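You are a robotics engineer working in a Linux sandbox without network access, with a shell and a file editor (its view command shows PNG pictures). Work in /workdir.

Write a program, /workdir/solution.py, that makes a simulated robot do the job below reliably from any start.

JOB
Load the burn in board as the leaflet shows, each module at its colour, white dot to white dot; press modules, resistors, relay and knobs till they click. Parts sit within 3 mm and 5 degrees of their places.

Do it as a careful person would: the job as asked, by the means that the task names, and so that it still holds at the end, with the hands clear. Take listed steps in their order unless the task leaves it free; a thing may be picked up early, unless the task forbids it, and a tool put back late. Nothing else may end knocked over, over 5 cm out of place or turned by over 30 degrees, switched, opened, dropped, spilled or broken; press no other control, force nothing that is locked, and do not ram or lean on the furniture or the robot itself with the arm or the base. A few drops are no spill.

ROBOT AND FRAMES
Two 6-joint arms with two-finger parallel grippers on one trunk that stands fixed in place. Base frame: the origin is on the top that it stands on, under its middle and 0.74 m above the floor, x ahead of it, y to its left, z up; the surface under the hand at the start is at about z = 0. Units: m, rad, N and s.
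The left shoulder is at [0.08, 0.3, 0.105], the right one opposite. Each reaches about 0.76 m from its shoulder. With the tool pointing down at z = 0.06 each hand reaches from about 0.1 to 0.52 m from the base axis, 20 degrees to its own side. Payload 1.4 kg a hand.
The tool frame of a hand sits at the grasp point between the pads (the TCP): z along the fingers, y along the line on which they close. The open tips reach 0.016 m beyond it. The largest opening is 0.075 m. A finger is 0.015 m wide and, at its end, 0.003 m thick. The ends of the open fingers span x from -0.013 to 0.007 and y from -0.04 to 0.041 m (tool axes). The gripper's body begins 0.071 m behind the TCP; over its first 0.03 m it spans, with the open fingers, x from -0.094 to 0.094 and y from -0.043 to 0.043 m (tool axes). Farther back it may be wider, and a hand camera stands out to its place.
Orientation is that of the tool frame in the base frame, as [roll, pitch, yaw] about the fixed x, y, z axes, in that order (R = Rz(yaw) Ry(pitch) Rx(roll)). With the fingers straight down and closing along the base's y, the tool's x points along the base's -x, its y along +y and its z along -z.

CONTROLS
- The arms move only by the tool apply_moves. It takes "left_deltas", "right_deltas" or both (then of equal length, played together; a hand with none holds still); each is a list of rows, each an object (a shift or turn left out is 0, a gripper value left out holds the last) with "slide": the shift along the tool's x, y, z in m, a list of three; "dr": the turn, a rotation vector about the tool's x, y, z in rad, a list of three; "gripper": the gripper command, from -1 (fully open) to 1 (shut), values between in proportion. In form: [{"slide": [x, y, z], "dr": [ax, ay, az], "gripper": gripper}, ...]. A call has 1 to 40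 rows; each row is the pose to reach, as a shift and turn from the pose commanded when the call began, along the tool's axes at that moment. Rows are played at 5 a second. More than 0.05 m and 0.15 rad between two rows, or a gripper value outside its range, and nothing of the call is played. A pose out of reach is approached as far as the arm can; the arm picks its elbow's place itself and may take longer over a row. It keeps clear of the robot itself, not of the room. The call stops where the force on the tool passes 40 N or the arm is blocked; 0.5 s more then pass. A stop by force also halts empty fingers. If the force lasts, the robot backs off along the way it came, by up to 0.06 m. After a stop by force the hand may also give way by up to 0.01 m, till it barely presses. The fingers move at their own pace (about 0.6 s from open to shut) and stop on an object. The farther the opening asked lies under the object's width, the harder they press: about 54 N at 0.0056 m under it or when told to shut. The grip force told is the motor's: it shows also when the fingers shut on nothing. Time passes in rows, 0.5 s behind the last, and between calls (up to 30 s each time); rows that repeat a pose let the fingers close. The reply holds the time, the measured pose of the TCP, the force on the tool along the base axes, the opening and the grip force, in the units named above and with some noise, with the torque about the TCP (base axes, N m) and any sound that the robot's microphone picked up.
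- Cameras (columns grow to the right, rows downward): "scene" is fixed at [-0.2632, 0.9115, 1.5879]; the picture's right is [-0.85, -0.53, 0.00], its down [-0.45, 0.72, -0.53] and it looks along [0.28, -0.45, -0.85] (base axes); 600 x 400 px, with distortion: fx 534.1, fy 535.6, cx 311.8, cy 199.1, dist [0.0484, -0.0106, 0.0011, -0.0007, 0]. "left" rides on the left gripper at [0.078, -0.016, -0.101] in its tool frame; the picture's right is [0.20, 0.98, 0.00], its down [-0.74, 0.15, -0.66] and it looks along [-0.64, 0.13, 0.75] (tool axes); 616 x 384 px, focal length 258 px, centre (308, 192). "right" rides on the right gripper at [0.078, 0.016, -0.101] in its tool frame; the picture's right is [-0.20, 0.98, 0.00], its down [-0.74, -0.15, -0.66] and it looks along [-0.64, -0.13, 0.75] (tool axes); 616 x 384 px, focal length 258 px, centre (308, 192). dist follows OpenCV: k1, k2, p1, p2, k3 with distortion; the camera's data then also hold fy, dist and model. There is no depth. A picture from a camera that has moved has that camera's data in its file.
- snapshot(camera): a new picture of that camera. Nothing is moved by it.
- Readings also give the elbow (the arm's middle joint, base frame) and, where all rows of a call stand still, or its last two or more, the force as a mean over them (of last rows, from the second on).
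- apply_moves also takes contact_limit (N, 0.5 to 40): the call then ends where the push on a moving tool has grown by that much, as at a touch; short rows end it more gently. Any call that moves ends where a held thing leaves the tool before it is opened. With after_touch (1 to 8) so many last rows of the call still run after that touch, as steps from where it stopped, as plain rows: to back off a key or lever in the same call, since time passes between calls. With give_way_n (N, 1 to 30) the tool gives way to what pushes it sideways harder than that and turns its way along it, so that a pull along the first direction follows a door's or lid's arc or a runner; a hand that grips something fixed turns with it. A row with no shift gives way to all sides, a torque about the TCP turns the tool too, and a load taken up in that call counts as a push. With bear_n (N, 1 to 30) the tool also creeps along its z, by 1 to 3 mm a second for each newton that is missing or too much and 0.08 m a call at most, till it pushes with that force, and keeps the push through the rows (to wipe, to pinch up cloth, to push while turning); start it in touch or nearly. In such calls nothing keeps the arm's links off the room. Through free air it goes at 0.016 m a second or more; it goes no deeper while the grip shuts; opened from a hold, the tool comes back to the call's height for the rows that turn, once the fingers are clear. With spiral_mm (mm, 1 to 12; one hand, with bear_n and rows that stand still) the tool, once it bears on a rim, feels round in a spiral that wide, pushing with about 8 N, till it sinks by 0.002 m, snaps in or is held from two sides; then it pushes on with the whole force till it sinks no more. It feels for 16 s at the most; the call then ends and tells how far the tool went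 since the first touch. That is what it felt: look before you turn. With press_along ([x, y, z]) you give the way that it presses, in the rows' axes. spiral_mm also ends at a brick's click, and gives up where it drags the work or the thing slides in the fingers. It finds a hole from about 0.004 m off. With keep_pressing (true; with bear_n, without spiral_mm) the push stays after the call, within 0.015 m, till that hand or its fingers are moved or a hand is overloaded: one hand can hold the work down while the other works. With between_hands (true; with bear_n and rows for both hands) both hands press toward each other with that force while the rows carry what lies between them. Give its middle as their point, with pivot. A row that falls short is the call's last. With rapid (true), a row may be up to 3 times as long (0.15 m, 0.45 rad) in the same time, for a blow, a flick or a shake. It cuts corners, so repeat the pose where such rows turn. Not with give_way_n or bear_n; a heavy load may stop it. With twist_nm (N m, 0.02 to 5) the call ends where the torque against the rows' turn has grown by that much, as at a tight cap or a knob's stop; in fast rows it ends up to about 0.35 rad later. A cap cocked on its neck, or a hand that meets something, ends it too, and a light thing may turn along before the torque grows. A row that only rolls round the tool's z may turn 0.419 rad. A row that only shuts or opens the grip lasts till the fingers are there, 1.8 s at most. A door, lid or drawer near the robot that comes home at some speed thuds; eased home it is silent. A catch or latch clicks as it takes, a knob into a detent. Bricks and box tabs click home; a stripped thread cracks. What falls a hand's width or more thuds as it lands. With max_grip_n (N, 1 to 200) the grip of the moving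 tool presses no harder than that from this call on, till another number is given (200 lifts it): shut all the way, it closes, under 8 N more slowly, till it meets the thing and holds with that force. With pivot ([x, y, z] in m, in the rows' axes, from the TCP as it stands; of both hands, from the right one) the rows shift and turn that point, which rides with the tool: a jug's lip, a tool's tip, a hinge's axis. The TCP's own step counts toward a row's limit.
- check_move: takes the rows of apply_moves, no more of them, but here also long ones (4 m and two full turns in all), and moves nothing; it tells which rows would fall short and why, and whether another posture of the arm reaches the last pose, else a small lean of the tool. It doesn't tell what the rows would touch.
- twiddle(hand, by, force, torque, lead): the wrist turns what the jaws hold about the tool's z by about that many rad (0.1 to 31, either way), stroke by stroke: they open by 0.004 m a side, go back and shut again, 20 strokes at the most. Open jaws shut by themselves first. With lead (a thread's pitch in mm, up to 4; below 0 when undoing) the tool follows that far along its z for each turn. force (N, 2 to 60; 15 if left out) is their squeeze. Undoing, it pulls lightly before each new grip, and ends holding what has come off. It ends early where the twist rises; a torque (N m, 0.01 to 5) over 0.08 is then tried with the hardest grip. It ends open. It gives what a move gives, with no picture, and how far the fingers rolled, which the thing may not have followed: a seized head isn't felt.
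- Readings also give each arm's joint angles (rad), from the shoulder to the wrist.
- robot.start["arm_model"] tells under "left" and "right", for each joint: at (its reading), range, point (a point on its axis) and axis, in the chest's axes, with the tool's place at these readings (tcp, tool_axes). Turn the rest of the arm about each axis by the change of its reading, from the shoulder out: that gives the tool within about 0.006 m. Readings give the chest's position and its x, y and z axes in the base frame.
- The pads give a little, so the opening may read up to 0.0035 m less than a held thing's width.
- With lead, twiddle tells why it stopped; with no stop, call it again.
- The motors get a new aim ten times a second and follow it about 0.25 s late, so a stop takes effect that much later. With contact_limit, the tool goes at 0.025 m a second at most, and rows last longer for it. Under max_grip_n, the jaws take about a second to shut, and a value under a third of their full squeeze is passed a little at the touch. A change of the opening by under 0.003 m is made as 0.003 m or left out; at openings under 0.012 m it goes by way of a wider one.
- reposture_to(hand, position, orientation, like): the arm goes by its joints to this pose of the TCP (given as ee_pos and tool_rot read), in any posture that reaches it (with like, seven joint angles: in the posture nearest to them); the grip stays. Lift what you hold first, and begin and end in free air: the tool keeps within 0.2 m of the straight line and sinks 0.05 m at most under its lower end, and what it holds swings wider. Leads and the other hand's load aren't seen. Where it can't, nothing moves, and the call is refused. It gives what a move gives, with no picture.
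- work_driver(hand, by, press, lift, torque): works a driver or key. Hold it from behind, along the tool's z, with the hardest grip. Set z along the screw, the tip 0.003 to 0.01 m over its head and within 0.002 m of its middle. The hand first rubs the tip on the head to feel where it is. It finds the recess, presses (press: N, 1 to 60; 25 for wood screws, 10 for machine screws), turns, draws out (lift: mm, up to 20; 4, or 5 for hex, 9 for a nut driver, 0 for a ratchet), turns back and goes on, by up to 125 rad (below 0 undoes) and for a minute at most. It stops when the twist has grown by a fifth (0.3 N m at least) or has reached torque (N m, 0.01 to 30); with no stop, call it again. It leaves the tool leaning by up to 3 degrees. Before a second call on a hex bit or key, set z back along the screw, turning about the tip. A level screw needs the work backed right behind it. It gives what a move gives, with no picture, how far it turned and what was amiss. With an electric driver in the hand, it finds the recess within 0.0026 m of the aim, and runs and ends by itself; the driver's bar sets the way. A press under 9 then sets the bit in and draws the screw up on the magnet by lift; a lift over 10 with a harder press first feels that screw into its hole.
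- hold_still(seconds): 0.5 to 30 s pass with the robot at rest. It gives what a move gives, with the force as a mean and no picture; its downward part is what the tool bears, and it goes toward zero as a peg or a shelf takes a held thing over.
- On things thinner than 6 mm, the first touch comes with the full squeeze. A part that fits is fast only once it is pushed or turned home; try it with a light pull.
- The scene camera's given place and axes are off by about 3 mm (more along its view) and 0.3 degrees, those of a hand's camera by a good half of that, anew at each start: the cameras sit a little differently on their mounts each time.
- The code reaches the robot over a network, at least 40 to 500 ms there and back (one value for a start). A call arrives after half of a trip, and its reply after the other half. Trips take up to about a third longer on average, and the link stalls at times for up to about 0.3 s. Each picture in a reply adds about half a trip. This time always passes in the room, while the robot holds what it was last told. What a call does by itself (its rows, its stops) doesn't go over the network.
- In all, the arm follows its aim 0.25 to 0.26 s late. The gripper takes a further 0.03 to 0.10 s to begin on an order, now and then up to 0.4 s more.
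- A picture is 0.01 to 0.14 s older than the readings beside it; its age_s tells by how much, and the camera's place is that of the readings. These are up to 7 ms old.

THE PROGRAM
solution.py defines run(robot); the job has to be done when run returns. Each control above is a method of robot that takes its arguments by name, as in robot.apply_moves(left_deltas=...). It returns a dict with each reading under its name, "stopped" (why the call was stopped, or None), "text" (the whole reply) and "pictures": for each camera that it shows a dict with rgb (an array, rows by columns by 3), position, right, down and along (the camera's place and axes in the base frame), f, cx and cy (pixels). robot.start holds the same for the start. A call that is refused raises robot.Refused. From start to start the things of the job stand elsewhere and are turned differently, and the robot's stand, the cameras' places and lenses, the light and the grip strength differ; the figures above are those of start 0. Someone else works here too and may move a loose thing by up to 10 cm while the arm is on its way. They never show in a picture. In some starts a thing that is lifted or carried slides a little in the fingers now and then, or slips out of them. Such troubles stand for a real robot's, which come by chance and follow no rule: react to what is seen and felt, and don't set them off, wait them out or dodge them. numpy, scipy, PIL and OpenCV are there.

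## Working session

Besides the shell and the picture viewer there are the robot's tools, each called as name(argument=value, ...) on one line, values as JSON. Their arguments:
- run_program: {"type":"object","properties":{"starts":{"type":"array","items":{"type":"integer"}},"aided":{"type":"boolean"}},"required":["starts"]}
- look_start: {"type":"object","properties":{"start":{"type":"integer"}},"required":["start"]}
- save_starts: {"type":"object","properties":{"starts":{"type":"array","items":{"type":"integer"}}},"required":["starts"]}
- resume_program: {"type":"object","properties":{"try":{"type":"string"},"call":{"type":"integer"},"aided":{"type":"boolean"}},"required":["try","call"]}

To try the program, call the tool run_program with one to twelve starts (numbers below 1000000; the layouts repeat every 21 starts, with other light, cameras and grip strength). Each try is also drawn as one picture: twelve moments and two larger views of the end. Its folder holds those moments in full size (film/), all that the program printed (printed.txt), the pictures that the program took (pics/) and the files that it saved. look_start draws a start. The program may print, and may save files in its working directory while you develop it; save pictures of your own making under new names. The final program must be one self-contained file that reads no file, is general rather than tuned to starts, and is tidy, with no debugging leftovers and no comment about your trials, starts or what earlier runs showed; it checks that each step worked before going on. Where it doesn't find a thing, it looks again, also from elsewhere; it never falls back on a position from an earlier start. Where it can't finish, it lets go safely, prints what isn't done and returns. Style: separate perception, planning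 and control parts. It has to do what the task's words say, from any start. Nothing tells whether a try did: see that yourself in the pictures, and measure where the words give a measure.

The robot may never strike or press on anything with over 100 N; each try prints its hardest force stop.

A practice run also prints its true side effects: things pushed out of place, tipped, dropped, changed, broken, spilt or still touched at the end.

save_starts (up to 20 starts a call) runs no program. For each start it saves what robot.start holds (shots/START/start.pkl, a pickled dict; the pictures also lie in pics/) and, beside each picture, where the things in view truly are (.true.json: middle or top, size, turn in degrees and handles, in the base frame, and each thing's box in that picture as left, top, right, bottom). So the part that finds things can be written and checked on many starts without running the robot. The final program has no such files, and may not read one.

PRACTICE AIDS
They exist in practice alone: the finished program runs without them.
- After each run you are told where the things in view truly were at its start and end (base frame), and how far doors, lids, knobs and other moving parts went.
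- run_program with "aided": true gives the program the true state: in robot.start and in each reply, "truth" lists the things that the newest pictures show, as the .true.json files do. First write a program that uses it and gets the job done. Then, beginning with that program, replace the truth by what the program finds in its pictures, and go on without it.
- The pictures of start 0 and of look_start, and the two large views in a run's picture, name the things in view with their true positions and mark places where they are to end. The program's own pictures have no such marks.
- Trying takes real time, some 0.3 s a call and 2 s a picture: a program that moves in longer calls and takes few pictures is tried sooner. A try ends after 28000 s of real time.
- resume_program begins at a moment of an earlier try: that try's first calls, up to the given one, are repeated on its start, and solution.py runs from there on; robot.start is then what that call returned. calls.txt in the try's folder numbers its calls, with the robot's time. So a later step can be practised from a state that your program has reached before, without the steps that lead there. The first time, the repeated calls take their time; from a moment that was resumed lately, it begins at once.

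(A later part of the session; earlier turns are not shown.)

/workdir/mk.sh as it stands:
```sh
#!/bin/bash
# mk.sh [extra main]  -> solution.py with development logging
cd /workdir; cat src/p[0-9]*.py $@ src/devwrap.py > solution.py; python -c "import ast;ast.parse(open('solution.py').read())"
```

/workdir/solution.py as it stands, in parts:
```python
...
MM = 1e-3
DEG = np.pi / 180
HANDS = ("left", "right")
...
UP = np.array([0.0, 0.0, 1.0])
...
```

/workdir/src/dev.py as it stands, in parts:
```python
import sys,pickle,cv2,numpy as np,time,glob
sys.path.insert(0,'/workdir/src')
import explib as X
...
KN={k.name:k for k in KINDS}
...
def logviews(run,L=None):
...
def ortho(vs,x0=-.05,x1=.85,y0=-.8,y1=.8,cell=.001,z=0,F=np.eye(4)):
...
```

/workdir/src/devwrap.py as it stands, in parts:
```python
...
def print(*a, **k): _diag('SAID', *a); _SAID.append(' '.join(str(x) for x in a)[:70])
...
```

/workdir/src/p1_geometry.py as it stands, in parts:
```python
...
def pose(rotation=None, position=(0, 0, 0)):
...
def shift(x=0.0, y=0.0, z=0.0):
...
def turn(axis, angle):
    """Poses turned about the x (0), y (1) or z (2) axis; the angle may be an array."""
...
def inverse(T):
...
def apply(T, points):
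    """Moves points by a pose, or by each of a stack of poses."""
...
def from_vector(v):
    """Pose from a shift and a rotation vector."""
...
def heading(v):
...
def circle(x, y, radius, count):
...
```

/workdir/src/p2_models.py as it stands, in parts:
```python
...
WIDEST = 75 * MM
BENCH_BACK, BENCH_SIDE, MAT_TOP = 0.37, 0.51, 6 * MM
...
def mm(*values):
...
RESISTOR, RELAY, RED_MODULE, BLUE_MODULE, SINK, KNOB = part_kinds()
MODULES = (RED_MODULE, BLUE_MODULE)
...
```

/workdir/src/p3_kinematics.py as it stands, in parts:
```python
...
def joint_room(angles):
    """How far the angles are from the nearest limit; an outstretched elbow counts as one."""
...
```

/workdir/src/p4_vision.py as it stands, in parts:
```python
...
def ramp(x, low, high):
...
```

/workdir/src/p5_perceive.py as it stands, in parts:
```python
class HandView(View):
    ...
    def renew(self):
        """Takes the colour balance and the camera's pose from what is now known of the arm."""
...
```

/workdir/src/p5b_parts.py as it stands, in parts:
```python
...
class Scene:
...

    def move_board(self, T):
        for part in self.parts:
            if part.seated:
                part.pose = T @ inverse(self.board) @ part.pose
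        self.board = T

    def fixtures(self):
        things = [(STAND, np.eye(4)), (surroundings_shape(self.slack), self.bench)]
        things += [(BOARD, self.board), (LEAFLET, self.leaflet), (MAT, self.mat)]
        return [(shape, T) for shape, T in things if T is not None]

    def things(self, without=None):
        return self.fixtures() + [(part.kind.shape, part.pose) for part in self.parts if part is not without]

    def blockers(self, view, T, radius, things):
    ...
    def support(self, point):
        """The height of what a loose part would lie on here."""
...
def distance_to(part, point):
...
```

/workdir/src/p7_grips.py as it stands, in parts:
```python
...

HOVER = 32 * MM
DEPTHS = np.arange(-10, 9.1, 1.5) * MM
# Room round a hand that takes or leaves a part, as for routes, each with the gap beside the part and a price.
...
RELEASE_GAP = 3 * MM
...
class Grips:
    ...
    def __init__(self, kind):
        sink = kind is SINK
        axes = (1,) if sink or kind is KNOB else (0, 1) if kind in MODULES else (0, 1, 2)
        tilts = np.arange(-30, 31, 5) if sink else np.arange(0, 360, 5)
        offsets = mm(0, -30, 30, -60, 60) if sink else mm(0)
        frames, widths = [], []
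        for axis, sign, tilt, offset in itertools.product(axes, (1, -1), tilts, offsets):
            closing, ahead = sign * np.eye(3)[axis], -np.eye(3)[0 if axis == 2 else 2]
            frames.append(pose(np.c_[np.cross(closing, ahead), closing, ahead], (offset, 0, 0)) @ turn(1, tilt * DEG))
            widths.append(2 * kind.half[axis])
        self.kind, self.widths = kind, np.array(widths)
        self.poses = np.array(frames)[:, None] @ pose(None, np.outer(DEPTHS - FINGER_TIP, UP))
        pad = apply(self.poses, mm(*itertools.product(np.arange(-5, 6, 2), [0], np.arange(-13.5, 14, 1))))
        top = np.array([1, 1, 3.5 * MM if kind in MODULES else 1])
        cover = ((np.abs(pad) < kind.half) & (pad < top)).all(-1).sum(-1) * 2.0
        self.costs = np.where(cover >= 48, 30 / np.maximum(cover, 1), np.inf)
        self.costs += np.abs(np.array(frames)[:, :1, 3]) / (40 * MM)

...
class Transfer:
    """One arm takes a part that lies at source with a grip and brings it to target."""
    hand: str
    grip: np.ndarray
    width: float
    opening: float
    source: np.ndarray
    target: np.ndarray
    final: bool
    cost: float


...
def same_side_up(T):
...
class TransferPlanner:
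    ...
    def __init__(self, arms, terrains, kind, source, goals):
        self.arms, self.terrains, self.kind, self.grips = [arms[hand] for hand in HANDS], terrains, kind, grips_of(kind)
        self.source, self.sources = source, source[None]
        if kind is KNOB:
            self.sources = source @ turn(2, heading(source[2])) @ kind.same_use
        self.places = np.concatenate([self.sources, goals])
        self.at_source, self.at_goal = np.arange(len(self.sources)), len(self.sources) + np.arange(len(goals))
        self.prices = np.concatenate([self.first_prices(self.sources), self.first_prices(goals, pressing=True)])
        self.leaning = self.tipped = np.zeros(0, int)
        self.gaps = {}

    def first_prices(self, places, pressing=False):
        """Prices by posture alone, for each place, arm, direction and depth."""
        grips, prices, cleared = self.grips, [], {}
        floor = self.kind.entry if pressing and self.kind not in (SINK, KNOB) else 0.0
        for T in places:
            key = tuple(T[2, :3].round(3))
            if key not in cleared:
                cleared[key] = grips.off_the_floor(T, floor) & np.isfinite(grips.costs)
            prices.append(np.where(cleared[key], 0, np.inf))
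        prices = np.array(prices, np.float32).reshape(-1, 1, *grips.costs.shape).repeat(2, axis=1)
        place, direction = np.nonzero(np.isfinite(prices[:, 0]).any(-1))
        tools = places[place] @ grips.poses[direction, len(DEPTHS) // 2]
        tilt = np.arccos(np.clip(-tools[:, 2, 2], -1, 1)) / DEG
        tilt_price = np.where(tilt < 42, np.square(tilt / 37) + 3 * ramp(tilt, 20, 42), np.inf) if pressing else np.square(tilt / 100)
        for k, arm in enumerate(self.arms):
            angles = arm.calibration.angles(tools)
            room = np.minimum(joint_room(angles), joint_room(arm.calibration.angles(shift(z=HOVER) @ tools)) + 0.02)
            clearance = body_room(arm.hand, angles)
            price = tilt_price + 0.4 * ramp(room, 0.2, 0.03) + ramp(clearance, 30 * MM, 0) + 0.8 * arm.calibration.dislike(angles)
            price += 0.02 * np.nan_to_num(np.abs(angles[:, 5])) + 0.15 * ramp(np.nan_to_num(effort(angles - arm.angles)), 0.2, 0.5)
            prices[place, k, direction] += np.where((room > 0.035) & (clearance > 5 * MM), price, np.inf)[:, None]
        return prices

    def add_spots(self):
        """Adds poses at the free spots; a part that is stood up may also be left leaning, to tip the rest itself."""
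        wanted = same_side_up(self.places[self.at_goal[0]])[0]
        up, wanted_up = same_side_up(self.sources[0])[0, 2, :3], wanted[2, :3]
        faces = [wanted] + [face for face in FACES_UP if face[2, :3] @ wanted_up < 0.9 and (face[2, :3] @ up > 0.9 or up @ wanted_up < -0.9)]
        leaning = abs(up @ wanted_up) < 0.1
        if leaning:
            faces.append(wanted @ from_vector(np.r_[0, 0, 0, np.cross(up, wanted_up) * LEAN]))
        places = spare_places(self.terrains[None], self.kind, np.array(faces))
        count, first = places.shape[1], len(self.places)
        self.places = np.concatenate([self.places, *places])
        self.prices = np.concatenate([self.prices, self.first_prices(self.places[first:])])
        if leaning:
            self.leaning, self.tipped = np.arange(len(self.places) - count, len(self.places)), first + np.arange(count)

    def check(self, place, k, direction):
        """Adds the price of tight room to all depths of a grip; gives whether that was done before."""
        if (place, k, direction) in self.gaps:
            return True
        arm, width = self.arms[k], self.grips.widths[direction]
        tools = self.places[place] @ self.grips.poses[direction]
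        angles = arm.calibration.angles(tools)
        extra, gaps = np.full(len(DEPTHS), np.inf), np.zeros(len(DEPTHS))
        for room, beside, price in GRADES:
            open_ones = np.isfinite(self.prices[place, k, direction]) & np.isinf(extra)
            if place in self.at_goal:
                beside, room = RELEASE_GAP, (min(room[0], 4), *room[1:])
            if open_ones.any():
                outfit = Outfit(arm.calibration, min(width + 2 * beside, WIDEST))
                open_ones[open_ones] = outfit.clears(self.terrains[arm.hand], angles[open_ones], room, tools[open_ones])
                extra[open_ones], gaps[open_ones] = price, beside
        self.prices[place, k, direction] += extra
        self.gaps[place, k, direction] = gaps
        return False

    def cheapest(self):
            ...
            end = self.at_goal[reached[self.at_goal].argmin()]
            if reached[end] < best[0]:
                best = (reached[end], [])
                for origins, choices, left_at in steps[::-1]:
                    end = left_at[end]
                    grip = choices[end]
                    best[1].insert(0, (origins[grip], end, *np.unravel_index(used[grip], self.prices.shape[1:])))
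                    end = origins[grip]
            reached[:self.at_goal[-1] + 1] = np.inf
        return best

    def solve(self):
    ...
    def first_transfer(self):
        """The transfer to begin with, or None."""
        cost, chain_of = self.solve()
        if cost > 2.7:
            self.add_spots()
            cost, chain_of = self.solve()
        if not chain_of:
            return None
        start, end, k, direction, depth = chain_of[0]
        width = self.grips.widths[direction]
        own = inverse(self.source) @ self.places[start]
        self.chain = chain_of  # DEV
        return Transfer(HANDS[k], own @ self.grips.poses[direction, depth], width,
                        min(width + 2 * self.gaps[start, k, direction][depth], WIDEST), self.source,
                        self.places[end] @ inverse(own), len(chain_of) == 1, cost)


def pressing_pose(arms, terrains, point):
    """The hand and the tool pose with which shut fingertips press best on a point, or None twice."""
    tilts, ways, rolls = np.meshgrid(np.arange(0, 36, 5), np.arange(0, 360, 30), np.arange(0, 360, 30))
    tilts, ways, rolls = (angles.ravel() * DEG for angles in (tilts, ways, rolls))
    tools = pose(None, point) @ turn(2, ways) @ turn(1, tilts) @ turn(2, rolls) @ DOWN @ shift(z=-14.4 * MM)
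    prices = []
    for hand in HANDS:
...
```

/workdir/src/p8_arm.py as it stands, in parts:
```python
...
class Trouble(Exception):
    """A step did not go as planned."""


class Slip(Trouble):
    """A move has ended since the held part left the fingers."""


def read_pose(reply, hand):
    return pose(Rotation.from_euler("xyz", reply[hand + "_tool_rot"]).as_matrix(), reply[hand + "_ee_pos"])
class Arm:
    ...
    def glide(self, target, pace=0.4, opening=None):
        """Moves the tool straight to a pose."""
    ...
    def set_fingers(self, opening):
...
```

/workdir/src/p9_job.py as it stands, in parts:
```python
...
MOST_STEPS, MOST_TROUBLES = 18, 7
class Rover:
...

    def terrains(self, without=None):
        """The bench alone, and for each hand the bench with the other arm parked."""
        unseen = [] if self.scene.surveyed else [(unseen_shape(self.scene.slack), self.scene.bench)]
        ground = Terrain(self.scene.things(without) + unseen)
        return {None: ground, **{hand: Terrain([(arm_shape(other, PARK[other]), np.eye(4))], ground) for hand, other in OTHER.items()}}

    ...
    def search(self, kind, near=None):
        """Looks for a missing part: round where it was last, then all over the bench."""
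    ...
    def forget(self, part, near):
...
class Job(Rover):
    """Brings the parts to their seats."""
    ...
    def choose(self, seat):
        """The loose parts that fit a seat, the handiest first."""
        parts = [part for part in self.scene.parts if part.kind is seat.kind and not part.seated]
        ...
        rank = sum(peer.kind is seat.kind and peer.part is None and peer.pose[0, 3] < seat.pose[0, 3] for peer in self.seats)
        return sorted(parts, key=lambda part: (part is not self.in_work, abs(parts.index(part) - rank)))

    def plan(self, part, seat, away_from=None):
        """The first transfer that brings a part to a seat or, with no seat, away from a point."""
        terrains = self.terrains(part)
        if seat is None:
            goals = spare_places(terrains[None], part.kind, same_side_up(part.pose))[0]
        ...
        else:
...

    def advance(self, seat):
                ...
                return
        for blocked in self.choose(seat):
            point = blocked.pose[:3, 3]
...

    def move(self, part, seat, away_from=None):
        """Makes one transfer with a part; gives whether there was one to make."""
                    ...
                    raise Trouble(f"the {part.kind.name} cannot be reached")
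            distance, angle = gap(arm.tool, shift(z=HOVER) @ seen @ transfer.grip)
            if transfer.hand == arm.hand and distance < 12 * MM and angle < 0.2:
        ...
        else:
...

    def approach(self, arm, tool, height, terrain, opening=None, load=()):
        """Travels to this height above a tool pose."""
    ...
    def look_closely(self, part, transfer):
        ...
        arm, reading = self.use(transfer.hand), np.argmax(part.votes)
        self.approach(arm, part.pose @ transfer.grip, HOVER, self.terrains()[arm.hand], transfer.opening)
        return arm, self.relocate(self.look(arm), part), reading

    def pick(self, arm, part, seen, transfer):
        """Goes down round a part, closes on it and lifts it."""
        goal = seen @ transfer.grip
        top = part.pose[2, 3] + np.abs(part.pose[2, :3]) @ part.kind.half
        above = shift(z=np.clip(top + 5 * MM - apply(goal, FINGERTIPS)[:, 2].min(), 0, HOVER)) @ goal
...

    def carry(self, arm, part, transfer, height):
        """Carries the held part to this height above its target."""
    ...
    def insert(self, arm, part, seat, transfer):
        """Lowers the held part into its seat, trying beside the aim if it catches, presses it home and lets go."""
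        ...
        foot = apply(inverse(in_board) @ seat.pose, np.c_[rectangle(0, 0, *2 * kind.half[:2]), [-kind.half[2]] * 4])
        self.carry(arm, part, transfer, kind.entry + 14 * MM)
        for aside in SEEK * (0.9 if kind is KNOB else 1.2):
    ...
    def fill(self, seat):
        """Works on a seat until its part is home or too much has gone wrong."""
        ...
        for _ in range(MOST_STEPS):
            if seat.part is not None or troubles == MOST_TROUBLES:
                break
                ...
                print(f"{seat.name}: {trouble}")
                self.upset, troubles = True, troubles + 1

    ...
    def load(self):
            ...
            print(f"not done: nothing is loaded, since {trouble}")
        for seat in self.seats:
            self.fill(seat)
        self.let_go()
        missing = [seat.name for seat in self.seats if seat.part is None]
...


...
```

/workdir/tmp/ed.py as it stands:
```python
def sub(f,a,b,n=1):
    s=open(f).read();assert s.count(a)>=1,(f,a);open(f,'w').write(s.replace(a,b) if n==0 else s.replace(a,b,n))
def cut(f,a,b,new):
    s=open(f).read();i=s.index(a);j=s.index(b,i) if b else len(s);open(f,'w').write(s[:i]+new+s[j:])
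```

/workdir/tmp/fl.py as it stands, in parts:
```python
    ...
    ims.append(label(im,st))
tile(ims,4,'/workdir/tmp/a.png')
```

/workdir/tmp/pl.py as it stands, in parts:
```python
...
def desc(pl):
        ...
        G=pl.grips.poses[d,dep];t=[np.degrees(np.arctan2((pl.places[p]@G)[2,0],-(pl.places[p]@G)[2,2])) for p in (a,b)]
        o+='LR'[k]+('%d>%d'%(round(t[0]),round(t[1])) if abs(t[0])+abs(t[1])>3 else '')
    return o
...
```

```bash
cd /workdir && PYTHONPATH=tmp python - <<'EOF'
from ed import *
f='src/p7_grips.py'
sub(f,"HOVER = 32 * MM\nDEPTHS = np.arange(-10, 9.1, 1.5) * MM","HOVER, SEAT_HOVER = 32 * MM, 14 * MM\nDEPTHS = np.r_[-10:-2:1.5, -1.5:9.1:1] * MM")
sub(f,"self.costs = np.where(cover >= 48, 30 / np.maximum(cover, 1), np.inf)","self.costs = np.where(cover >= 32, 30 / np.maximum(cover, 1) + ramp(cover, 48, 32), np.inf)")
sub(f,'''    """One arm takes a part that lies at source with a grip and brings it to target."""
    hand: str
    grip: np.ndarray
''','''    """One arm takes a part that lies at source and brings it to target.

    onset and grip are the tool's poses in the part's frame before and after the fingers have closed.
    """
    hand: str
    onset: np.ndarray
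    grip: np.ndarray
''')
sub(f,'''        self.source, self.sources = source, source[None]
        if kind is KNOB:
            self.sources = source @ turn(2, heading(source[2])) @ kind.same_use
        self.places = np.concatenate([self.sources, goals])
        self.at_source, self.at_goal = np.arange(len(self.sources)), len(self.sources) + np.arange(len(goals))
        self.prices = np.concatenate([self.first_prices(self.sources), self.first_prices(goals, pressing=True)])
        self.leaning = self.tipped = np.zeros(0, int)
        self.gaps = {}
''','''        self.source, self.places, self.prices = source, goals, self.first_prices(goals, pressing=True)
        self.at_goal = np.arange(len(goals))
        self.at_source = self.add_places(source @ turn(2, heading(source[2])) @ kind.same_use if kind is KNOB else source[None])
        self.leaning = self.tipped = np.zeros(0, int)
        self.gaps, self.skews = {}, {}

    def add_places(self, places):
        """Adds places to the table and gives their numbers."""
        self.places = np.concatenate([self.places, places])
        self.prices = np.concatenate([self.prices, self.first_prices(places)])
        return np.arange(len(self.places) - len(places), len(self.places))
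''')
sub(f,'''        for k, arm in enumerate(self.arms):
            angles = arm.calibration.angles(tools)
            room = np.minimum(joint_room(angles), joint_room(arm.calibration.angles(shift(z=HOVER) @ tools)) + 0.02)
''','''        above = shift(z=self.kind.entry + SEAT_HOVER if pressing else HOVER) @ tools
        for k, arm in enumerate(self.arms):
            angles = arm.calibration.angles(tools)
            room = np.minimum(joint_room(angles), joint_room(arm.calibration.angles(above)) + 0.02)
''')
sub(f,"(clearance > 5 * MM), price","(clearance > MM), price")
sub(f,"same_side_up(self.sources[0])[0, 2, :3], wanted[2, :3]","same_side_up(self.places[self.at_source[0]])[0, 2, :3], wanted[2, :3]")
cut(f,"        count, first = places.shape[1]","    def check(",'''        added = [self.add_places(row) for row in places]
        if leaning:
            self.leaning, self.tipped = added[-1], added[0]

    def add_skews(self):
        """Adds grips that come a little askew at the source and turn the part their way as they close."""
        sources, closing = self.places[self.at_source], self.grips.poses[:, 0, :3, 1]
        up = same_side_up(sources[0])[0, 2, :3]
        rolls = [0 * up] + [side * 12 * DEG * axis for axis in np.eye(3) if axis @ up == 0 for side in (-1, 1)]
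        for yaw, roll in itertools.product((0,) if self.kind is KNOB else np.arange(-28, 29, 14) * DEG, rolls):
            skew = yaw * up + roll
            if skew.any():
                added = self.add_places(sources @ from_vector(np.r_[0, 0, 0, skew]))
                self.prices[added] += np.where(np.abs(closing @ skew) < 0.01, 3 * np.linalg.norm(skew), np.inf)[:, None]
                self.at_source = np.r_[self.at_source, added]
                self.skews.update({place: skew for place in added})

''')
sub(f,'''                beside, room = RELEASE_GAP, (min(room[0], 4), *room[1:])
''','''                beside, room = RELEASE_GAP, (min(room[0], 4), *room[1:])
            beside += 18 * MM * np.linalg.norm(self.skews.get(place, 0))
''')
sub(f,"            reached[:self.at_goal[-1] + 1] = np.inf","            reached[self.at_goal] = reached[self.at_source] = np.inf")
cut(f,"        if not chain_of:\n            return None","def pressing_pose(",'''        if cost > 8:
            self.add_skews()
            cost, chain_of = self.solve()
        if not chain_of:
            return None
        start, end, k, direction, depth = chain_of[0]
        width, grip = self.grips.widths[direction], self.grips.poses[direction, depth]
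        askew = inverse(self.source) @ self.places[start]
        own = askew @ from_vector(np.r_[0, 0, 0, -self.skews.get(start, 0 * UP)])
        self.chain = chain_of  # DEV
        return Transfer(HANDS[k], askew @ grip, own @ grip, width, min(width + 2 * self.gaps[start, k, direction][depth], WIDEST),
                        self.source, self.places[end] @ inverse(own), len(chain_of) == 1, cost)


''')
f='src/p9_job.py'
sub(f,"shift(z=HOVER) @ seen @ transfer.grip)","shift(z=HOVER) @ seen @ transfer.onset)")
sub(f,"self.approach(arm, part.pose @ transfer.grip, HOVER","self.approach(arm, part.pose @ transfer.onset, HOVER")
sub(f,"        goal = seen @ transfer.grip\n","        goal = seen @ transfer.onset\n")
sub(f,"kind.entry + 14 * MM)","kind.entry + SEAT_HOVER)")
sub('tmp/pl.py',"o+='LR'[k]+","o+='LR'[k]+('*' if a in pl.skews else '')+")
EOF
(python tmp/pl.py 0 2 > tmp/pl0.txt 2>&1 &) ; python tmp/pl.py 1 2 > tmp/pl1.txt 2>&1; sleep 25; cat tmp/pl0.txt tmp/pl1.txt | python -c "
import sys,re
for l in sys.stdin:
    w=l.split();print(w[0],[x for x in w if '*' in x or 'FAIL' in x or re.search(r':([6-9]|\d\d)\.',x)],' '.join(w[6:14]),w[-4:])"
```

```text
start0 ['L-40>-40R35>-45L-10>-10:6.6', 'L5>5L35>-45R-10>-10:7.5'] L:2.0 L:2.0 L:2.0 L-5>-5:2.4 L:2.0 L:2.0 L:2.0 L:2.0 ['t', '14.3', 'max', '3.8']
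start22 [] L:2.0 L-5>-5:2.2 L-10>-10:3.2 L-5>-5R:3.6 L:2.0 L:2.0 L-15>-15:3.3 L-10>-10:3.1 ['t', '41.4', 'max', '8.9']
start24 [] L:2.0 L:1.9 L:2.0 L-5>-5:2.1 L5>5:2.2 L:1.9 L:1.9 L:2.0 ['t', '15.0', 'max', '4.9']
start27 [] L-5>-5:2.0 L-5>-5:2.1 R:3.1 LR:3.5 L:2.0 L-5>-5:2.1 R:1.9 L-10>-10:3.1 ['t', '12.0', 'max', '2.9']
start30 [] L-5>-5:2.3 L-15>-15:3.4 L-10>-10:3.1 L-5>-5R:3.5 L:2.0 L:2.0 L-5>-5:2.4 L-10>-10:3.1 ['t', '11.1', 'max', '2.3']
start28 [] L5>5:2.0 L-5>-5:2.0 R:2.3 R-5>-5:2.5 L:2.0 L:2.0 L-5>-5:2.1 R:2.1 ['t', '25.1', 'max', '8.3']
start33 ['L-5>-5L35>-45L-10>-10:6.1'] L-5>-5:2.0 L-9>-15:3.4 L-11>-15:3.7 L15>15:3.5 L:2.0 L-5>-5:2.0 R:2.0 L-15>-15:3.4 ['t', '22.2', 'max', '5.5']
start35 ['L*-45>-45L:4.8'] L:2.0 L-5>-5:2.1 L-5>-5:2.4 L-15>-15:3.5 L*-45>-45L:4.8 L:2.0 L-5>-5:2.0 L-5>-5:2.4 ['t', '12.9', 'max', '2.9']
start38 [] L-5>-5:2.0 L-5>-5:2.2 L-10>-10:3.1 LR:3.5 L:1.9 L:2.0 L-5>-5:2.3 L-5>-5:2.6 ['t', '17.8', 'max', '4.8']
start5 [] L:2.2 L:2.0 L-5>-5:2.1 L-5>-5:2.5 L:2.0 L:2.0 L5>5:2.4 L-5>-5:2.3 ['t', '16.0', 'max', '5.6']
start23 [] L:2.0 L-5>-5:2.0 L2>-5:2.2 LR:4.2 L-5>-5:2.3 L5>5:2.3 L-10>-10:3.2 R-5>-5:1.5 ['t', '14.4', 'max', '4.8']
start25 [] L-5>-5:2.4 L-5>-5:2.3 R-5>-5:2.3 LR:3.5 L:2.4 L-5>-5:2.1 L15>15R:3.7 R2>10:4.2 ['t', '13.8', 'max', '4.0']
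start29 [] L:2.0 L0>-10:3.2 L-5>-5:2.6 L-15>-15:3.4 L:1.9 L-8>0:2.0 L-5>-5:2.0 L-5>-5:2.3 ['t', '13.7', 'max', '3.5']
start31 [] L:2.0 L:1.9 L-5>-5:2.0 L-5>-5:2.1 L-30>-30L:3.8 L:2.0 L-5>-5:2.1 L:2.3 ['t', '13.2', 'max', '3.8']
start32 [] L:2.0 L:2.3 L-5>-5:2.2 L-15>-15:3.4 L:2.0 L:1.9 L-5>-5:2.2 L-5>-5:2.3 ['t', '15.3', 'max', '6.4']
start34 ['L*-45>-45R-45>35R-10>-10:7.7'] L:2.0 LR-5>-5:3.6 R-5>-5:2.1 L10>10:3.3 L:2.0 L:2.0 R5>5R:3.6 L-7>0:2.5 ['t', '34.9', 'max', '9.2']
start37 [] L-5>-5:2.0 L-5>-5:2.2 L35>35R:3.9 R-10>-10:3.1 L:2.0 L5>5:2.6 L-5>-5:3.6 L-15>-15:3.3 ['t', '33.3', 'max', '10.1']
start39 [] L:2.0 L-45>-45L-5>-5:4.7 L:2.4 L-15>-15:3.4 L:2.0 L:2.0 R:1.9 L-5>-5:2.2 ['t', '13.4', 'max', '3.5']
```

```bash
cd /workdir && PYTHONPATH=tmp python - <<'EOF'
from ed import *
f='src/p5b_parts.py'
cut(f,"    def move_board(self, T):","    def fixtures(","")
sub(f,'''    def things(self, without=None):
        return self.fixtures() + [(part.kind.shape, part.pose) for part in self.parts if part is not without]
''','''    def things(self, *without):
        return self.fixtures() + [(part.kind.shape, part.pose) for part in self.parts if part not in without]
''')
f='src/p8_arm.py'
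sub(f,'''    """A step did not go as planned."""
''','''    """A step did not go as planned."""
    weight = 1


class Stuck(Trouble):
    """Nothing can be done for a seat as things stand."""
    weight = 3
''')
f='src/p9_job.py'
sub(f,"    def terrains(self, without=None):","    def terrains(self, *without):")
sub(f,"self.scene.things(without) + unseen","self.scene.things(*without) + unseen")
sub(f,'''        """The loose parts that fit a seat, the handiest first."""''','''        """The loose parts that fit a seat: first any that lies on the board, then the one in work, then the handiest."""''')
sub(f,"key=lambda part: (part is not self.in_work, abs(parts.index(part) - rank)))","key=lambda part: (self.scene.support(part.pose[:3, 3]) <= MAT_TOP, part is not self.in_work,\n                                               abs(parts.index(part) - rank)))")
sub(f,'''    def plan(self, part, seat, away_from=None):
        """The first transfer that brings a part to a seat or, with no seat, away from a point."""
        terrains = self.terrains(part)
''','''    def plan(self, part, seat, away_from=None, ignoring=()):
        """The first transfer that brings a part to a seat or, with no seat, away from a point."""
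        terrains = self.terrains(part, *ignoring)
''')
cut(f,"        for blocked in self.choose(seat):","    def move(",'''        if not any(self.clear_round(part, seat) for part in self.choose(seat)):
            for part in self.choose(seat):
                self.forget(part, part.pose[:3, 3])
            raise Stuck(f"no {seat.kind.name} is found within reach")

    def clear_round(self, part, seat):
        """Moves a neighbour aside that keeps the hands from a part; gives whether there was one."""
        point = part.pose[:3, 3]
        others = [other for other in self.scene.parts if other is not part and not other.seated and distance_to(other, point) < 0.1]
        others.sort(key=lambda other: distance_to(other, point))
        for count in range(1, len(others) + 1):
            if self.plan(part, seat, None, others[:count]) is not None:
                return any(self.move(other, None, point) for other in others[:count][::-1])
        return False

''')
sub(f,"if seat.part is not None or troubles == MOST_TROUBLES:","if seat.part is not None or troubles >= MOST_TROUBLES:")
sub(f,"self.upset, troubles = True, troubles + 1","self.upset, troubles = True, troubles + trouble.weight")
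sub(f,'''        for seat in self.seats:
            self.fill(seat)
''','''        for kinds in ((RESISTOR, RELAY, *MODULES), (SINK,), (KNOB,)):
            for seat in self.seats * 2:
                if seat.kind in kinds:
                    self.fill(seat)
''')
EOF
cat > src/exp7.py <<'EOF'


# ---- experiment: let parts go over the board ----
_DROPS = {'resistor 2': (-20, -45, 25), 'relay 1': (-30, -40, 25), 'module 3': (15, -25, 30), 'module 6': (-20, 30, 30), 'heat sink 2': (8, 14, 10), 'knob 1': (25, -30, 20), 'knob 3': (-70, -80, 50)}
_insert0 = Job.insert
def _insert1(self, arm, part, seat, transfer):
    name = 'module %d' % (self.seats.index(seat) - 4) if seat.kind in MODULES else seat.name
    if name in _DROPS:
        off = self.scene.board[:3, :3] @ mm(*_DROPS.pop(name))
        self.carry(arm, part, transfer, part.kind.entry + SEAT_HOVER)
        arm.glide(shift(z=off[2]) @ arm.tool)
        arm.glide(shift(*off[:2]) @ arm.tool)
        arm.set_fingers(transfer.width + 25 * MM)
        arm.set_fingers(0.0)
        raise Slip('let go for practice')
    return _insert0(self, arm, part, seat, transfer)
Job.insert = _insert1
EOF
./mk.sh src/exp7.py; python tmp/undef.py
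```

```text
undefined set()
unused []
write-only attributes {'chain'}
unknown attributes set()
```

run_program(starts=[4,6], aided=true)

```text
start 4: the program ran to its end; ended at 3238 s after 1408 calls; force stops 0; side effects: none; picture: runs/015_start4/film.png
truly, at the start (base frame, m): heat sink middle [0.344, -0.273, 0.011], turned -1.0 degrees; heat sink middle [0.378, -0.335, 0.011], turned 0.0 degrees; red hybrid module middle [0.348, 0.175, 0.015], turned -90.0 degrees; blue hybrid module middle [0.285, 0.117, 0.015], turned -90.0 degrees; blue hybrid module middle [0.38, 0.235, 0.015], turned 177.0 degrees; red hybrid module middle [0.411, 0.117, 0.015], turned -90.0 degrees; blue hybrid module middle [0.494, 0.112, 0.015], turned 91.0 degrees; red hybrid module middle [0.537, 0.312, 0.009], turned 153.0 degrees; blue hybrid module middle [0.266, 0.178, 0.015], turned 43.0 degrees; red hybrid module middle [0.352, 0.079, 0.012], turned -62.0 degrees; load resistor middle [0.588, 0.286, 0.006], turned 177.0 degrees; load resistor middle [0.175, 0.08, 0.006], turned 114.0 degrees; load resistor middle [0.283, 0.342, 0.006], turned -22.0 degrees; load resistor middle [0.506, 0.041, 0.006], turned 172.0 degrees; push knob middle [0.616, -0.393, 0.009], turned -47.0 degrees; push knob middle [0.322, -0.503, 0.009], turned 171.0 degrees
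truly, at the end (base frame, m): heat sink middle [0.362, -0.081, 0.052], turned 90.0 degrees; heat sink middle [0.326, -0.083, 0.041], turned 90.0 degrees; blue hybrid module middle [0.362, -0.104, 0.033], turned -90.0 degrees; blue hybrid module middle [0.362, -0.008, 0.033], turned -90.0 degrees; red hybrid module middle [0.362, -0.152, 0.033], turned -90.0 degrees; blue hybrid module middle [0.294, -0.104, 0.033], turned -90.0 degrees; red hybrid module middle [0.294, -0.008, 0.033], turned -90.0 degrees; blue hybrid module middle [0.294, -0.056, 0.033], turned -89.0 degrees; red hybrid module middle [0.294, -0.152, 0.033], turned -90.0 degrees; load resistor middle [0.418, -0.056, 0.038], turned 89.0 degrees; load resistor middle [0.418, -0.104, 0.038], turned -90.0 degrees; load resistor middle [0.418, -0.008, 0.038], turned 90.0 degrees; load resistor middle [0.418, -0.152, 0.038], turned 89.0 degrees; push knob middle [0.335, 0.007, 0.039], turned -171.0 degrees; push knob middle [0.362, -0.188, 0.056], turned -29.0 degrees; push knob middle [0.294, 0.028, 0.056], turned 143.0 degrees
calls 1408 pics 375 sim 3238 cpu 606 {'moves': 35, 'tries': 19, 'taps': 1, 'searches': 17} said 24 ['resistor 2: let go for practice', 'relay 1: let go for practice', 'blue module 2: let go for practice'] ['not done: heat sink 2, knob 4']

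start 6: the program ran to its end; ended at 4075 s after 1789 calls; force stops 0; side effects: none; picture: runs/015_start6/film.png
truly, at the start (base frame, m): heat sink middle [0.114, -0.166, 0.011], turned -11.0 degrees; heat sink middle [0.564, -0.435, 0.011], turned -11.0 degrees; red hybrid module middle [0.262, 0.211, 0.015], turned -141.0 degrees; blue hybrid module middle [0.245, 0.129, 0.012], turned 86.0 degrees; blue hybrid module middle [0.414, 0.263, 0.015], turned 50.0 degrees; red hybrid module middle [0.411, 0.167, 0.015], turned -90.0 degrees; blue hybrid module middle [0.474, 0.167, 0.015], turned -90.0 degrees; red hybrid module middle [0.401, 0.351, 0.009], turned -102.0 degrees; blue hybrid module middle [0.134, 0.055, 0.009], turned -10.0 degrees; red hybrid module middle [0.348, 0.167, 0.015], turned -90.0 degrees; load resistor middle [0.204, 0.064, 0.006], turned 79.0 degrees; load resistor middle [0.555, 0.307, 0.006], turned 65.0 degrees; load resistor middle [0.476, 0.074, 0.006], turned -156.0 degrees; load resistor middle [0.535, 0.369, 0.006], turned -12.0 degrees; push knob middle [0.303, -0.371, 0.009], turned 54.0 degrees; push knob middle [0.325, -0.227, 0.009], turned -33.0 degrees
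truly, at the end (base frame, m): heat sink middle [0.362, -0.03, 0.052], turned 90.0 degrees; heat sink middle [0.294, -0.03, 0.052], turned 90.0 degrees; red hybrid module middle [0.362, -0.006, 0.033], turned -90.0 degrees; blue hybrid module middle [0.325, 0.019, 0.035], turned -4.0 degrees; blue hybrid module middle [0.362, 0.042, 0.033], turned -90.0 degrees; red hybrid module middle [0.294, -0.102, 0.033], turned -90.0 degrees; blue hybrid module middle [0.362, -0.054, 0.033], turned -91.0 degrees; red hybrid module middle [0.294, 0.042, 0.033], turned -90.0 degrees; blue hybrid module middle [0.294, -0.006, 0.033], turned -90.0 degrees; red hybrid module middle [0.362, -0.102, 0.033], turned -90.0 degrees; load resistor middle [0.418, -0.054, 0.038], turned 90.0 degrees; load resistor middle [0.418, -0.006, 0.038], turned 90.0 degrees; load resistor middle [0.418, 0.042, 0.038], turned 90.0 degrees; push knob middle [0.294, -0.138, 0.056], turned 111.0 degrees; push knob middle [0.362, -0.138, 0.056], turned -23.0 degrees; push knob middle [0.294, 0.078, 0.056], turned 93.0 degrees
calls 1789 pics 373 sim 4075 cpu 468 {'moves': 41, 'tries': 46, 'taps': 0, 'searches': 30} said 44 ['resistor 1: the resistor does not go in', 'resistor 2: let go for practice', 'resistor 2: the left arm fell short: row 3 (row 3: the arm would meet '] ['not done: resistor 4, blue module 4']
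```

```bash
cd /workdir && grep -v "lined up\|pressed\|down at" runs/015_start4/diag.txt | cut -c1-150 | sed 's/ final / f/; s/ cost / c/' | awk '{ if ($2=="call") print substr($0,1,110); else print substr($0,1,105)}'
```

```text
50 survey 19 parts, least merit 1.34 l0.79+0.8 l0.90+0.9 l0.61+0.9 l0.81+0.7 l0.73+0.6 l0.42+0.5 l0.68+0.
58  pick resistor left at 0.284 0.339 0.006 tilt 30>50 w28 c3.7 f0 l0.95+1.0
75  pick resistor right at 0.219 0.098 0.014 tilt 10>10 w12 c1.7 f1 l0.67+0.5 l0.67+0.5
90 resistor 1: clicked 1 home 1
100  pick resistor left at 0.587 0.282 0.005 tilt 30>30 w28 c5.2 f0 l0.59+0.5 l0.57+0.5
112  pick resistor left at 0.305 0.217 0.011 tilt 35>45 w28 c3.5 f0 l0.95+1.0
127  pick resistor right at 0.217 0.100 0.014 tilt 10>10 w12 c1.4 f1 l0.68+0.5 l0.68+0.5
132 SAID resistor 2: let go for practice
136   search resistor -> 4 l0.82+0.7
147  pick resistor right at 0.370 -0.044 0.043 tilt 10>10 w28 c1.6 f1 l0.87+0.1 l0.97+0.6
170 resistor 2: clicked 1 home 1
178  pick resistor left at 0.171 0.077 0.007 tilt 30>50 w28 c4.4 f0 l0.97+1.0
190  pick resistor right at 0.156 -0.006 0.015 tilt 5>5 w28 c1.5 f1 l0.78+0.4 l0.80+0.4
206 resistor 3: clicked 1 home 1
216  pick resistor left at 0.504 0.036 0.005 tilt 40>40 w28 c4.3 f0 l0.73+0.5 l0.75+0.5
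231  pick resistor right at 0.219 0.076 0.014 tilt 5>5 w28 c1.5 f1 l0.85+0.4 l0.85+0.4
267   tap True
267 resistor 4: clicked 0 home 1
276  pick relay right at 0.315 -0.435 0.010 tilt 40>40 w22 c3.2 f0 l0.84+1.0 l0.69+0.9
289  pick relay right at 0.259 -0.418 0.016 tilt 0>0 w22 c1.3 f1 l0.82+0.9
294 SAID relay 1: let go for practice
298   search relay -> 1 l0.95+1.0 l0.89+1.0
308  pick relay right at 0.374 -0.168 0.044 tilt 1>0 w22 c1.5 f1 l0.85+1.0
331 relay 1: clicked 1 home 1
338  pick blue module left at 0.381 0.231 0.013 tilt 5>5 w26 c2.4 f1 l0.84+0.8
362 blue module 1: clicked 1 home 1
368  pick red module left at 0.348 0.172 0.013 tilt 5>5 w26 c2.2 f1 l0.84+0.7
384 red module 1: clicked 1 home 1
396  pick blue module right at 0.284 0.117 0.015 tilt 5>5 w26 c2.2 f1 l0.91+0.6
401 SAID blue module 2: let go for practice
443   search blue module -> 4
449  pick blue module right at 0.319 -0.130 0.037 tilt 27>0 w40 c1.9 f1 l0.81+0.6
473 blue module 2: clicked 1 home 1
483  pick red module left at 0.411 0.113 0.014 tilt 0>0 w40 c3.4 f0 l0.80+0.5 l0.81+0.5
498  pick red module right at 0.156 -0.008 0.010 tilt 0>0 w40 c1.9 f1 l0.84+0.6
521 red module 2: clicked 1 home 1
533  pick red module left at 0.539 0.309 0.008 tilt 10>10 w26 c2.9 f1 l0.21+0.4 l0.71+0.8 l0.75+0.7
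554 red module 3: clicked 1 home 1
560  pick blue module left at 0.266 0.176 0.014 tilt 5>5 w40 c2.1 f1 l0.89+0.7
565 SAID blue module 3: let go for practice
570   search blue module -> 4
579  pick blue module right at 0.294 -0.056 0.038 tilt 1>0 w40 c1.9 f1 l0.84+0.4 l0.84+0.4
594 blue module 3: clicked 1 home 1
605  pick blue module left at 0.493 0.107 0.011 tilt 15>15 w40 c3.6 f0 l0.83+0.8
620  pick blue module right at 0.155 -0.010 0.009 tilt 0>0 w40 c1.9 f1 l0.74+0.5 l0.74+0.5
643 blue module 4: clicked 1 home 1
652  pick red module right at 0.354 0.074 0.011 tilt 5>5 w40 c2.5 f1 l0.84+0.8
654 SAID red module 4: the red module has slid too far in the fingers
667  pick red module right at 0.155 -0.128 0.009 tilt 5>5 w26 c2.3 f1 l0.90+0.6
689 red module 4: clicked 1 home 1
698  pick heat sink right at 0.336 -0.279 0.010 tilt 10>10 w30 c1.5 f1 l0.94+0.9
721 heat sink 1: clicked 0 home 1 B0.78/721 s0.90+0.9
723 SAID heat sink 2: the heat sink is not where it was
731  pick heat sink right at 0.392 -0.433 0.009 tilt 5>5 w30 c1.3 f1 l0.00-1.0 l0.00-1.0 l0.94+0.6
736 SAID heat sink 2: let go for practice
791   search heat sink -> 1
843   search heat sink -> 1
843 SAID heat sink 2: no heat sink is found within reach
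895   search heat sink -> 1
895 SAID heat sink 2: no heat sink is found within reach
947   search heat sink -> 1
947 SAID heat sink 2: no heat sink is found within reach
999   search heat sink -> 1
999 SAID heat sink 2: no heat sink is found within reach
1051   search heat sink -> 1
1051 SAID heat sink 2: no heat sink is found within reach
1061  pick knob right at 0.154 -0.296 0.009 tilt 15>15 w16 c2.3 f1 l0.79+0.8
1067 SAID knob 1: let go for practice
1072   search knob -> 4
1072   no plan knob [ 0.405 -0.085  0.036]
1082  pick knob right at 0.128 -0.331 0.010 tilt 35>35 w16 c4.0 f0 l0.88+0.9
1088   no plan knob [ 0.405 -0.085  0.036]
1098  pick knob left at 0.157 -0.131 0.009 tilt 0>0 w16 c1.5 f1 l0.74+0.7
1119 knob 1: clicked 1 home 1
1119   no plan knob [ 0.405 -0.085  0.036]
1127  pick knob right at 0.608 -0.404 0.009 tilt 25>25 w16 c3.0 f1 l0.79+0.8
1134 SAID knob 2: the knob in the fingers and the board do not both show
1139   no plan knob [ 0.405 -0.085  0.036]
1149  pick knob right at 0.435 -0.301 0.009 tilt 0>0 w16 c1.5 f1 l0.84+0.8
1169 knob 2: clicked 1 home 1
1169   no plan knob [ 0.405 -0.085  0.036]
1178  pick knob right at 0.312 -0.509 0.008 tilt 0>0 w16 c1.5 f1 l0.84+0.7
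1180 SAID knob 3: the right arm cannot reach there
1185   no plan knob [ 0.405 -0.085  0.036]
1196  pick knob right at 0.156 0.112 0.010 tilt 0>0 w16 c1.4 f1 l0.72+0.8
1218 knob 3: clicked 1 home 1
1218   no plan knob [ 0.405 -0.085  0.036]
1218 SAID knob 4: no knob is found within reach
1222   search knob -> 4
1222   no plan knob [0.339 0.004 0.034]
1222 SAID knob 4: no knob is found within reach
1266   search knob -> 4
1269 SAID knob 4: the knob is not where it was
1274   search knob -> 4 l0.08-0.5 l0.15-0.5
1276 SAID knob 4: the knob is not where it was
1278 SAID knob 4: the knob is not where it was
1281 SAID knob 4: the knob is not where it was
1342   search knob -> 3 l0.17+0.8 l0.28+0.9 l0.18-0.0 l0.15-0.4 l0.00-1.0 l0.00-1.0
1394   search knob -> 3
1394 SAID knob 4: no knob is found within reach
1407   search knob -> 4
1407   no plan knob [ 0.337 -0.037  0.033]
1407 SAID knob 4: no knob is found within reach
1408 SAID not done: heat sink 2, knob 4
```

```bash
cd /workdir && grep -v "lined up\|pressed\|down at" runs/015_start6/diag.txt | cut -c1-150 | sed 's/ final / f/; s/ cost / c/' | awk '{ if ($2=="call") print substr($0,1,200); else print substr($0,1,105)}' | uniq -f1 | head -130; ls runs/015_start4/film | tail -3
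```

```text
100   search blue module -> 3 l0.71+0.5 l0.64+0.4 l0.81+0.4 l0.79+0.4 l0.73+0.8 l0.74+0.7 l0.72+0.6 l0.47
100 survey 18 parts, least merit 1.28
109  pick resistor left at 0.545 0.360 0.006 tilt 40>40 w28 c3.7 f0 l0.61+0.4 l0.69+0.4
124  pick resistor left at 0.272 0.386 0.018 tilt 10>10 w12 c1.5 f1 l0.48+0.7 l0.62+0.6
284 SAID resistor 1: the resistor does not go in
297  pick resistor left at 0.461 0.214 0.020 tilt 10>10 w28 c1.7 f1 l0.75+0.3 l0.77+0.3
320 resistor 1: clicked 1 home 1
329  pick resistor left at 0.564 0.301 0.006 tilt 10>10 w28 c5.5 f0 l0.86+0.7
343  pick resistor left at 0.339 0.243 0.025 tilt 35>45 w28 c3.7 f0 l0.66+1.0
355  pick resistor right at 0.217 -0.115 0.014 tilt 10>10 w12 c1.6 f1 l0.77+0.5 l0.77+0.5
360 SAID resistor 2: let go for practice
365   search resistor -> 4 l0.96+1.0 l0.69+0.8
374  pick resistor left at 0.481 0.066 0.006 tilt 40>40 w28 c4.8 f0 l0.73+0.3 l0.74+0.3
377    call apply_moves {'left hand out of reach, approached as far as the arm can': "row 3 (row 3: the arm would meet the robot's body; short by 0.00
377 SAID resistor 2: the left arm fell short: row 3 (row 3: the arm would meet the robot's body; short by
394  pick resistor left at 0.228 0.009 0.006 tilt 45>35 w28 c4.0 f0 l0.76+0.4 l0.77+0.4
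409  pick resistor right at 0.160 0.140 0.017 tilt 15>15 w28 c1.6 f1 l0.71+0.1 l0.67+0.1
432    call apply_moves {'stopped': 'stopped in row 4 (right hand): the arm was blocked (hand on something outside); the commanded pose is now the mea
432 SAID resistor 2: the right arm fell short: stopped in row 4 (right hand): the arm was blocked (hand o
446  pick resistor right at 0.154 0.129 0.014 tilt 5>5 w28 c1.9 f1 l0.78+0.4 l0.79+0.4
448 SAID resistor 2: the resistor has slid too far in the fingers
462  pick resistor left at 0.153 0.132 0.015 tilt 15>15 w28 c1.9 f1 l0.72-0.1 l0.71-0.1
486 resistor 2: clicked 1 home 1
492  pick resistor left at 0.210 0.060 0.007 tilt 0>0 w28 c5.2 f0 l0.79+0.8
499 SAID resistor 3: the resistor is not where it was
511   search resistor -> 4 l0.18+0.1 l0.69+0.8 l0.87+0.5 l0.68+0.4 l0.35+0.2 l0.48+0.1 l0.98+0.9 l0.58+0.
515 SAID resistor 3: the resistor is not where it was
520   search resistor -> 4 l0.65+0.4 l0.33+0.1 l0.34+0.1 l0.46+0.7
524 SAID resistor 3: the resistor is not where it was
529   search resistor -> 4 l0.02-0.7 l0.35+0.3 l0.37+0.3 l0.60+0.4
542  pick resistor left at 0.361 0.016 0.034 tilt 46>35 w28 c3.8 f0 l0.34+0.8 l0.69+0.8 l0.84+0.4 l0.84+0
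556  pick resistor right at 0.163 0.142 0.015 tilt 15>15 w12 c1.5 f1 l0.75+0.4 l0.76+0.4
563 SAID resistor 3: the resistor in the fingers and the board do not both show
577  pick resistor right at 0.482 -0.158 0.013 tilt 20>20 w28 c1.8 f1 l0.76+0.3 l0.75+0.3
600 resistor 3: clicked 1 home 1
606 SAID resistor 4: no clear way for the right arm
613 SAID resistor 4: the resistor is not where it was
624   search resistor -> 4 l0.07-0.3 l0.13-0.1 l0.61+0.8 l0.45-0.0 l0.18-0.5 l0.22-0.5 l0.24-0.2 l0.54+0.
629 SAID resistor 4: no clear way for the right arm
643 SAID resistor 4: the resistor is not where it was
649   search resistor -> 4 l0.50+0.0 l0.22-0.5 l0.32-0.3 l0.30-0.4 l0.16+0.0 l0.13-0.4 l0.15-0.4 l0.39+0.
654 SAID resistor 4: the resistor is not where it was
664  pick relay right at 0.456 -0.284 0.009 tilt 40>40 w22 c3.1 f0 l0.00-0.7 l0.18-0.4 l0.36+0.3 l0.39+0.
678  pick relay right at 0.380 -0.322 0.016 tilt 5>5 w22 c1.4 f1 l0.67+0.9
683 SAID relay 1: let go for practice
687   search relay -> 1 l0.78+1.0 l0.83+1.0
698  pick relay right at 0.377 -0.088 0.038 tilt 35>45 w22 c3.3 f0 l0.90+1.0 l0.78+1.0
710  pick relay right at 0.374 -0.320 0.015 tilt 5>5 w22 c1.3 f1 l0.79+0.9
724 relay 1: clicked 1 home 1
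732  pick blue module left at 0.339 0.254 0.013 tilt 5>5 w40 c2.8 f1 l0.87+0.3 l0.86+0.3
753 blue module 1: clicked 1 home 1
762  pick red module left at 0.264 0.209 0.012 tilt 5>5 w26 c2.0 f1 l0.79+0.6
786 red module 1: clicked 1 home 1
796  pick blue module left at 0.476 0.162 0.014 tilt 10>10 w26 c3.0 f1 l0.84+0.5
797 SAID blue module 2: the left arm cannot reach there
811  pick blue module right at 0.219 -0.119 0.008 tilt 5>5 w26 c2.0 f1 l0.81+0.6
832 blue module 2: clicked 1 home 1
842  pick red module left at 0.350 0.163 0.013 tilt 0>0 w26 c3.6 f0 l0.80+0.6
854  pick red module right at 0.152 -0.069 0.008 tilt 5>5 w40 c2.0 f1 l0.89+0.7
873 red module 2: clicked 1 home 1
880  pick red module left at 0.410 0.345 0.008 tilt 0>0 w40 c2.0 f1 l0.71+0.4 l0.71+0.4
898 red module 3: clicked 1 home 1
900 SAID blue module 3: the blue module is not where it was
918   search blue module -> 4 l0.00-1.0 l0.00-1.0
928  pick blue module right at 0.254 0.126 0.012 tilt 18>5 w40 c3.7 f0 l0.76+0.4 l0.77+0.4
942  pick blue module right at 0.289 -0.300 0.008 tilt 0>0 w26 c2.0 f1 l0.81+0.7
947 SAID blue module 3: let go for practice
952   search blue module -> 4
954 SAID blue module 3: the blue module is not where it was
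958   search blue module -> 4 l0.22+0.4 l0.22+0.4
961 SAID blue module 3: the blue module is not where it was
961   no plan blue module [0.335 0.022 0.042]
970  pick blue module right at 0.141 0.055 0.010 tilt 10>10 w26 c3.6 f1 l0.16+0.7 l0.16+0.7 l0.77+0.7
994 blue module 3: clicked 1 home 1
994   no plan blue module [0.335 0.022 0.042]
994 SAID blue module 4: no blue module is found within reach
999   search blue module -> 4
999   no plan blue module [0.332 0.024 0.039]
999 SAID blue module 4: no blue module is found within reach
1003   search blue module -> 4
1003   no plan blue module [0.333 0.023 0.034]
1003 SAID blue module 4: no blue module is found within reach
1007   search blue module -> 4
1013  pick red module left at 0.414 0.163 0.013 tilt 10>10 w40 c3.1 f1 l0.70+0.5 l0.74+0.5
1034 red module 4: clicked 1 home 1
1039 SAID resistor 4: the resistor is not where it was
1044   search resistor -> 4 l0.20+0.1 l0.27+0.6 l0.28+0.6 l0.40+0.7 l0.40+0.7
1048 SAID resistor 4: the resistor is not where it was
1065   search resistor -> 4 l0.19+0.2 l0.39+0.7 l0.39+0.7 l0.52+1.0 l0.06-0.9 l0.34-0.8
1069 SAID resistor 4: the resistor is not where it was
1073   search resistor -> 4 l0.11-0.9 l0.49+0.1 l0.46+0.1 l0.64+0.5
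1079 SAID resistor 4: the resistor is not where it was
1115   search resistor -> 4 l0.02-0.9 l0.12-0.9 l0.07-0.9 l0.43-0.9 l0.44-0.6 l0.39+0.7 l0.29+0.4 l0.27+0
1119 SAID resistor 4: the resistor is not where it was
1124   search resistor -> 4 l0.02-0.6 l0.37+0.2 l0.37+0.2 l0.39+0.6 l0.39+0.7
1128 SAID resistor 4: the resistor is not where it was
1146   search resistor -> 4 l0.08-0.5 l0.39+0.3 l0.39+0.3 l0.35+0.1 l0.33-0.8 l0.58+0.2
1150 SAID resistor 4: the resistor is not where it was
1179   search resistor -> 4 l0.46-0.8 l0.42-0.9 l0.44-0.9 l0.54+0.6 l0.28-0.4 l0.00+0.0
1179   no plan blue module [0.333 0.024 0.034]
1179 SAID blue module 4: no blue module is found within reach
1183   search blue module -> 4
1183   no plan blue module [0.333 0.023 0.034]
1183 SAID blue module 4: no blue module is found within reach
1187   search blue module -> 4
1187   no plan blue module [0.333 0.023 0.034]
1187 SAID blue module 4: no blue module is found within reach
1191   search blue module -> 4
1201  pick heat sink right at 0.116 -0.167 0.010 tilt 5>5 w30 c2.6 f1 l0.91+0.8
1225 heat sink 1: clicked 0 home 1 B0.80/754 s0.90+0.8
1237  pick heat sink right at 0.559 -0.441 0.008 tilt 20>20 w30 c2.0 f1 l0.93+0.8
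1242 SAID heat sink 2: let go for practice
1297   search heat sink -> 1
1310   search heat sink -> 2
1322  pick heat sink right at 0.314 -0.052 0.051 tilt 6>5 w30 c1.9 f1 l0.89+0.9 l0.90+0.9
1346 heat sink 2: clicked 0 home 1 B0.74/542 s0.85+0.9
1356  pick knob right at 0.375 -0.196 0.009 tilt 10>10 w16 c1.8 f1 l0.80+0.8
1362 SAID knob 1: let go for practice
1367   search knob -> 4
1370 SAID knob 1: the knob is not where it was
1374   search knob -> 4 l0.28+0.7 l0.40+0.9
1378 SAID knob 1: the knob is not where it was
1382   search knob -> 4 l0.50+0.1 l0.34+0.4 l0.13+0.0 l0.34+0.7
1385 SAID knob 1: the knob is not where it was
1389   search knob -> 4 l0.36+0.2 l0.36+0.2
1395  pick knob left at 0.372 0.151 0.014 tilt 35>45 w16 c3.4 f0 l0.74+0.6 l0.73+0.6
1410  pick knob left at 0.154 -0.009 0.009 tilt 0>0 w16 c1.5 f1 l0.71+0.8
1422 knob 1: clicked 1 home 1
1435  pick knob right at 0.325 -0.232 0.008 tilt 0>0 w16 c1.5 f1 l0.80+0.7
1620 knob 2: clicked 1 home 1
09_2082s.png
10_2847s.png
11_3238s.png
```

```bash
cd /workdir && cat > tmp/sv.py <<'EOF'
"top view of the survey with the parts found: sv.py RUN [n]"
import sys;sys.path.insert(0,'/workdir/src')
from dev import *
run=sys.argv[1];L,arms,vs=logviews(run);S=[e for e in L['log'] if e['kind']=='survey'][0]
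lo,hi=(int(sys.argv[2]),int(sys.argv[3])) if len(sys.argv)>3 else (0,S['n'])
if len(sys.argv)>3: S=[e for e in L['log'] if e['kind']=='plan' and e['n']>=hi][0]
vs=[v for v in vs if lo<=v.n<=hi]
for h in HANDS: arms[h].calibration.terms=S['terms'][h]
for v in vs: v.renew()
im=ortho(vs,0,.75,-.6,.6,.001,.012)
for n,T,m,seated in S['parts']:
    for q in apply(T,np.array(list(itertools.product((-1,1),repeat=3)))*KN[n].half): cv2.circle(im,(int((.6-q[1])*1000),int((.75-q[0])*1000)),2,(0,255,255),-1)
    cv2.putText(im,'%s %.1f'%(n[:4],m),(int((.6-T[1,3])*1000)-20,int((.75-T[0,3])*1000)-22),0,.4,(0,255,0),1)
cv2.imwrite('/workdir/tmp/a.png',im)
EOF
python tmp/sv.py 015_start6
```

```text
(no output)
```

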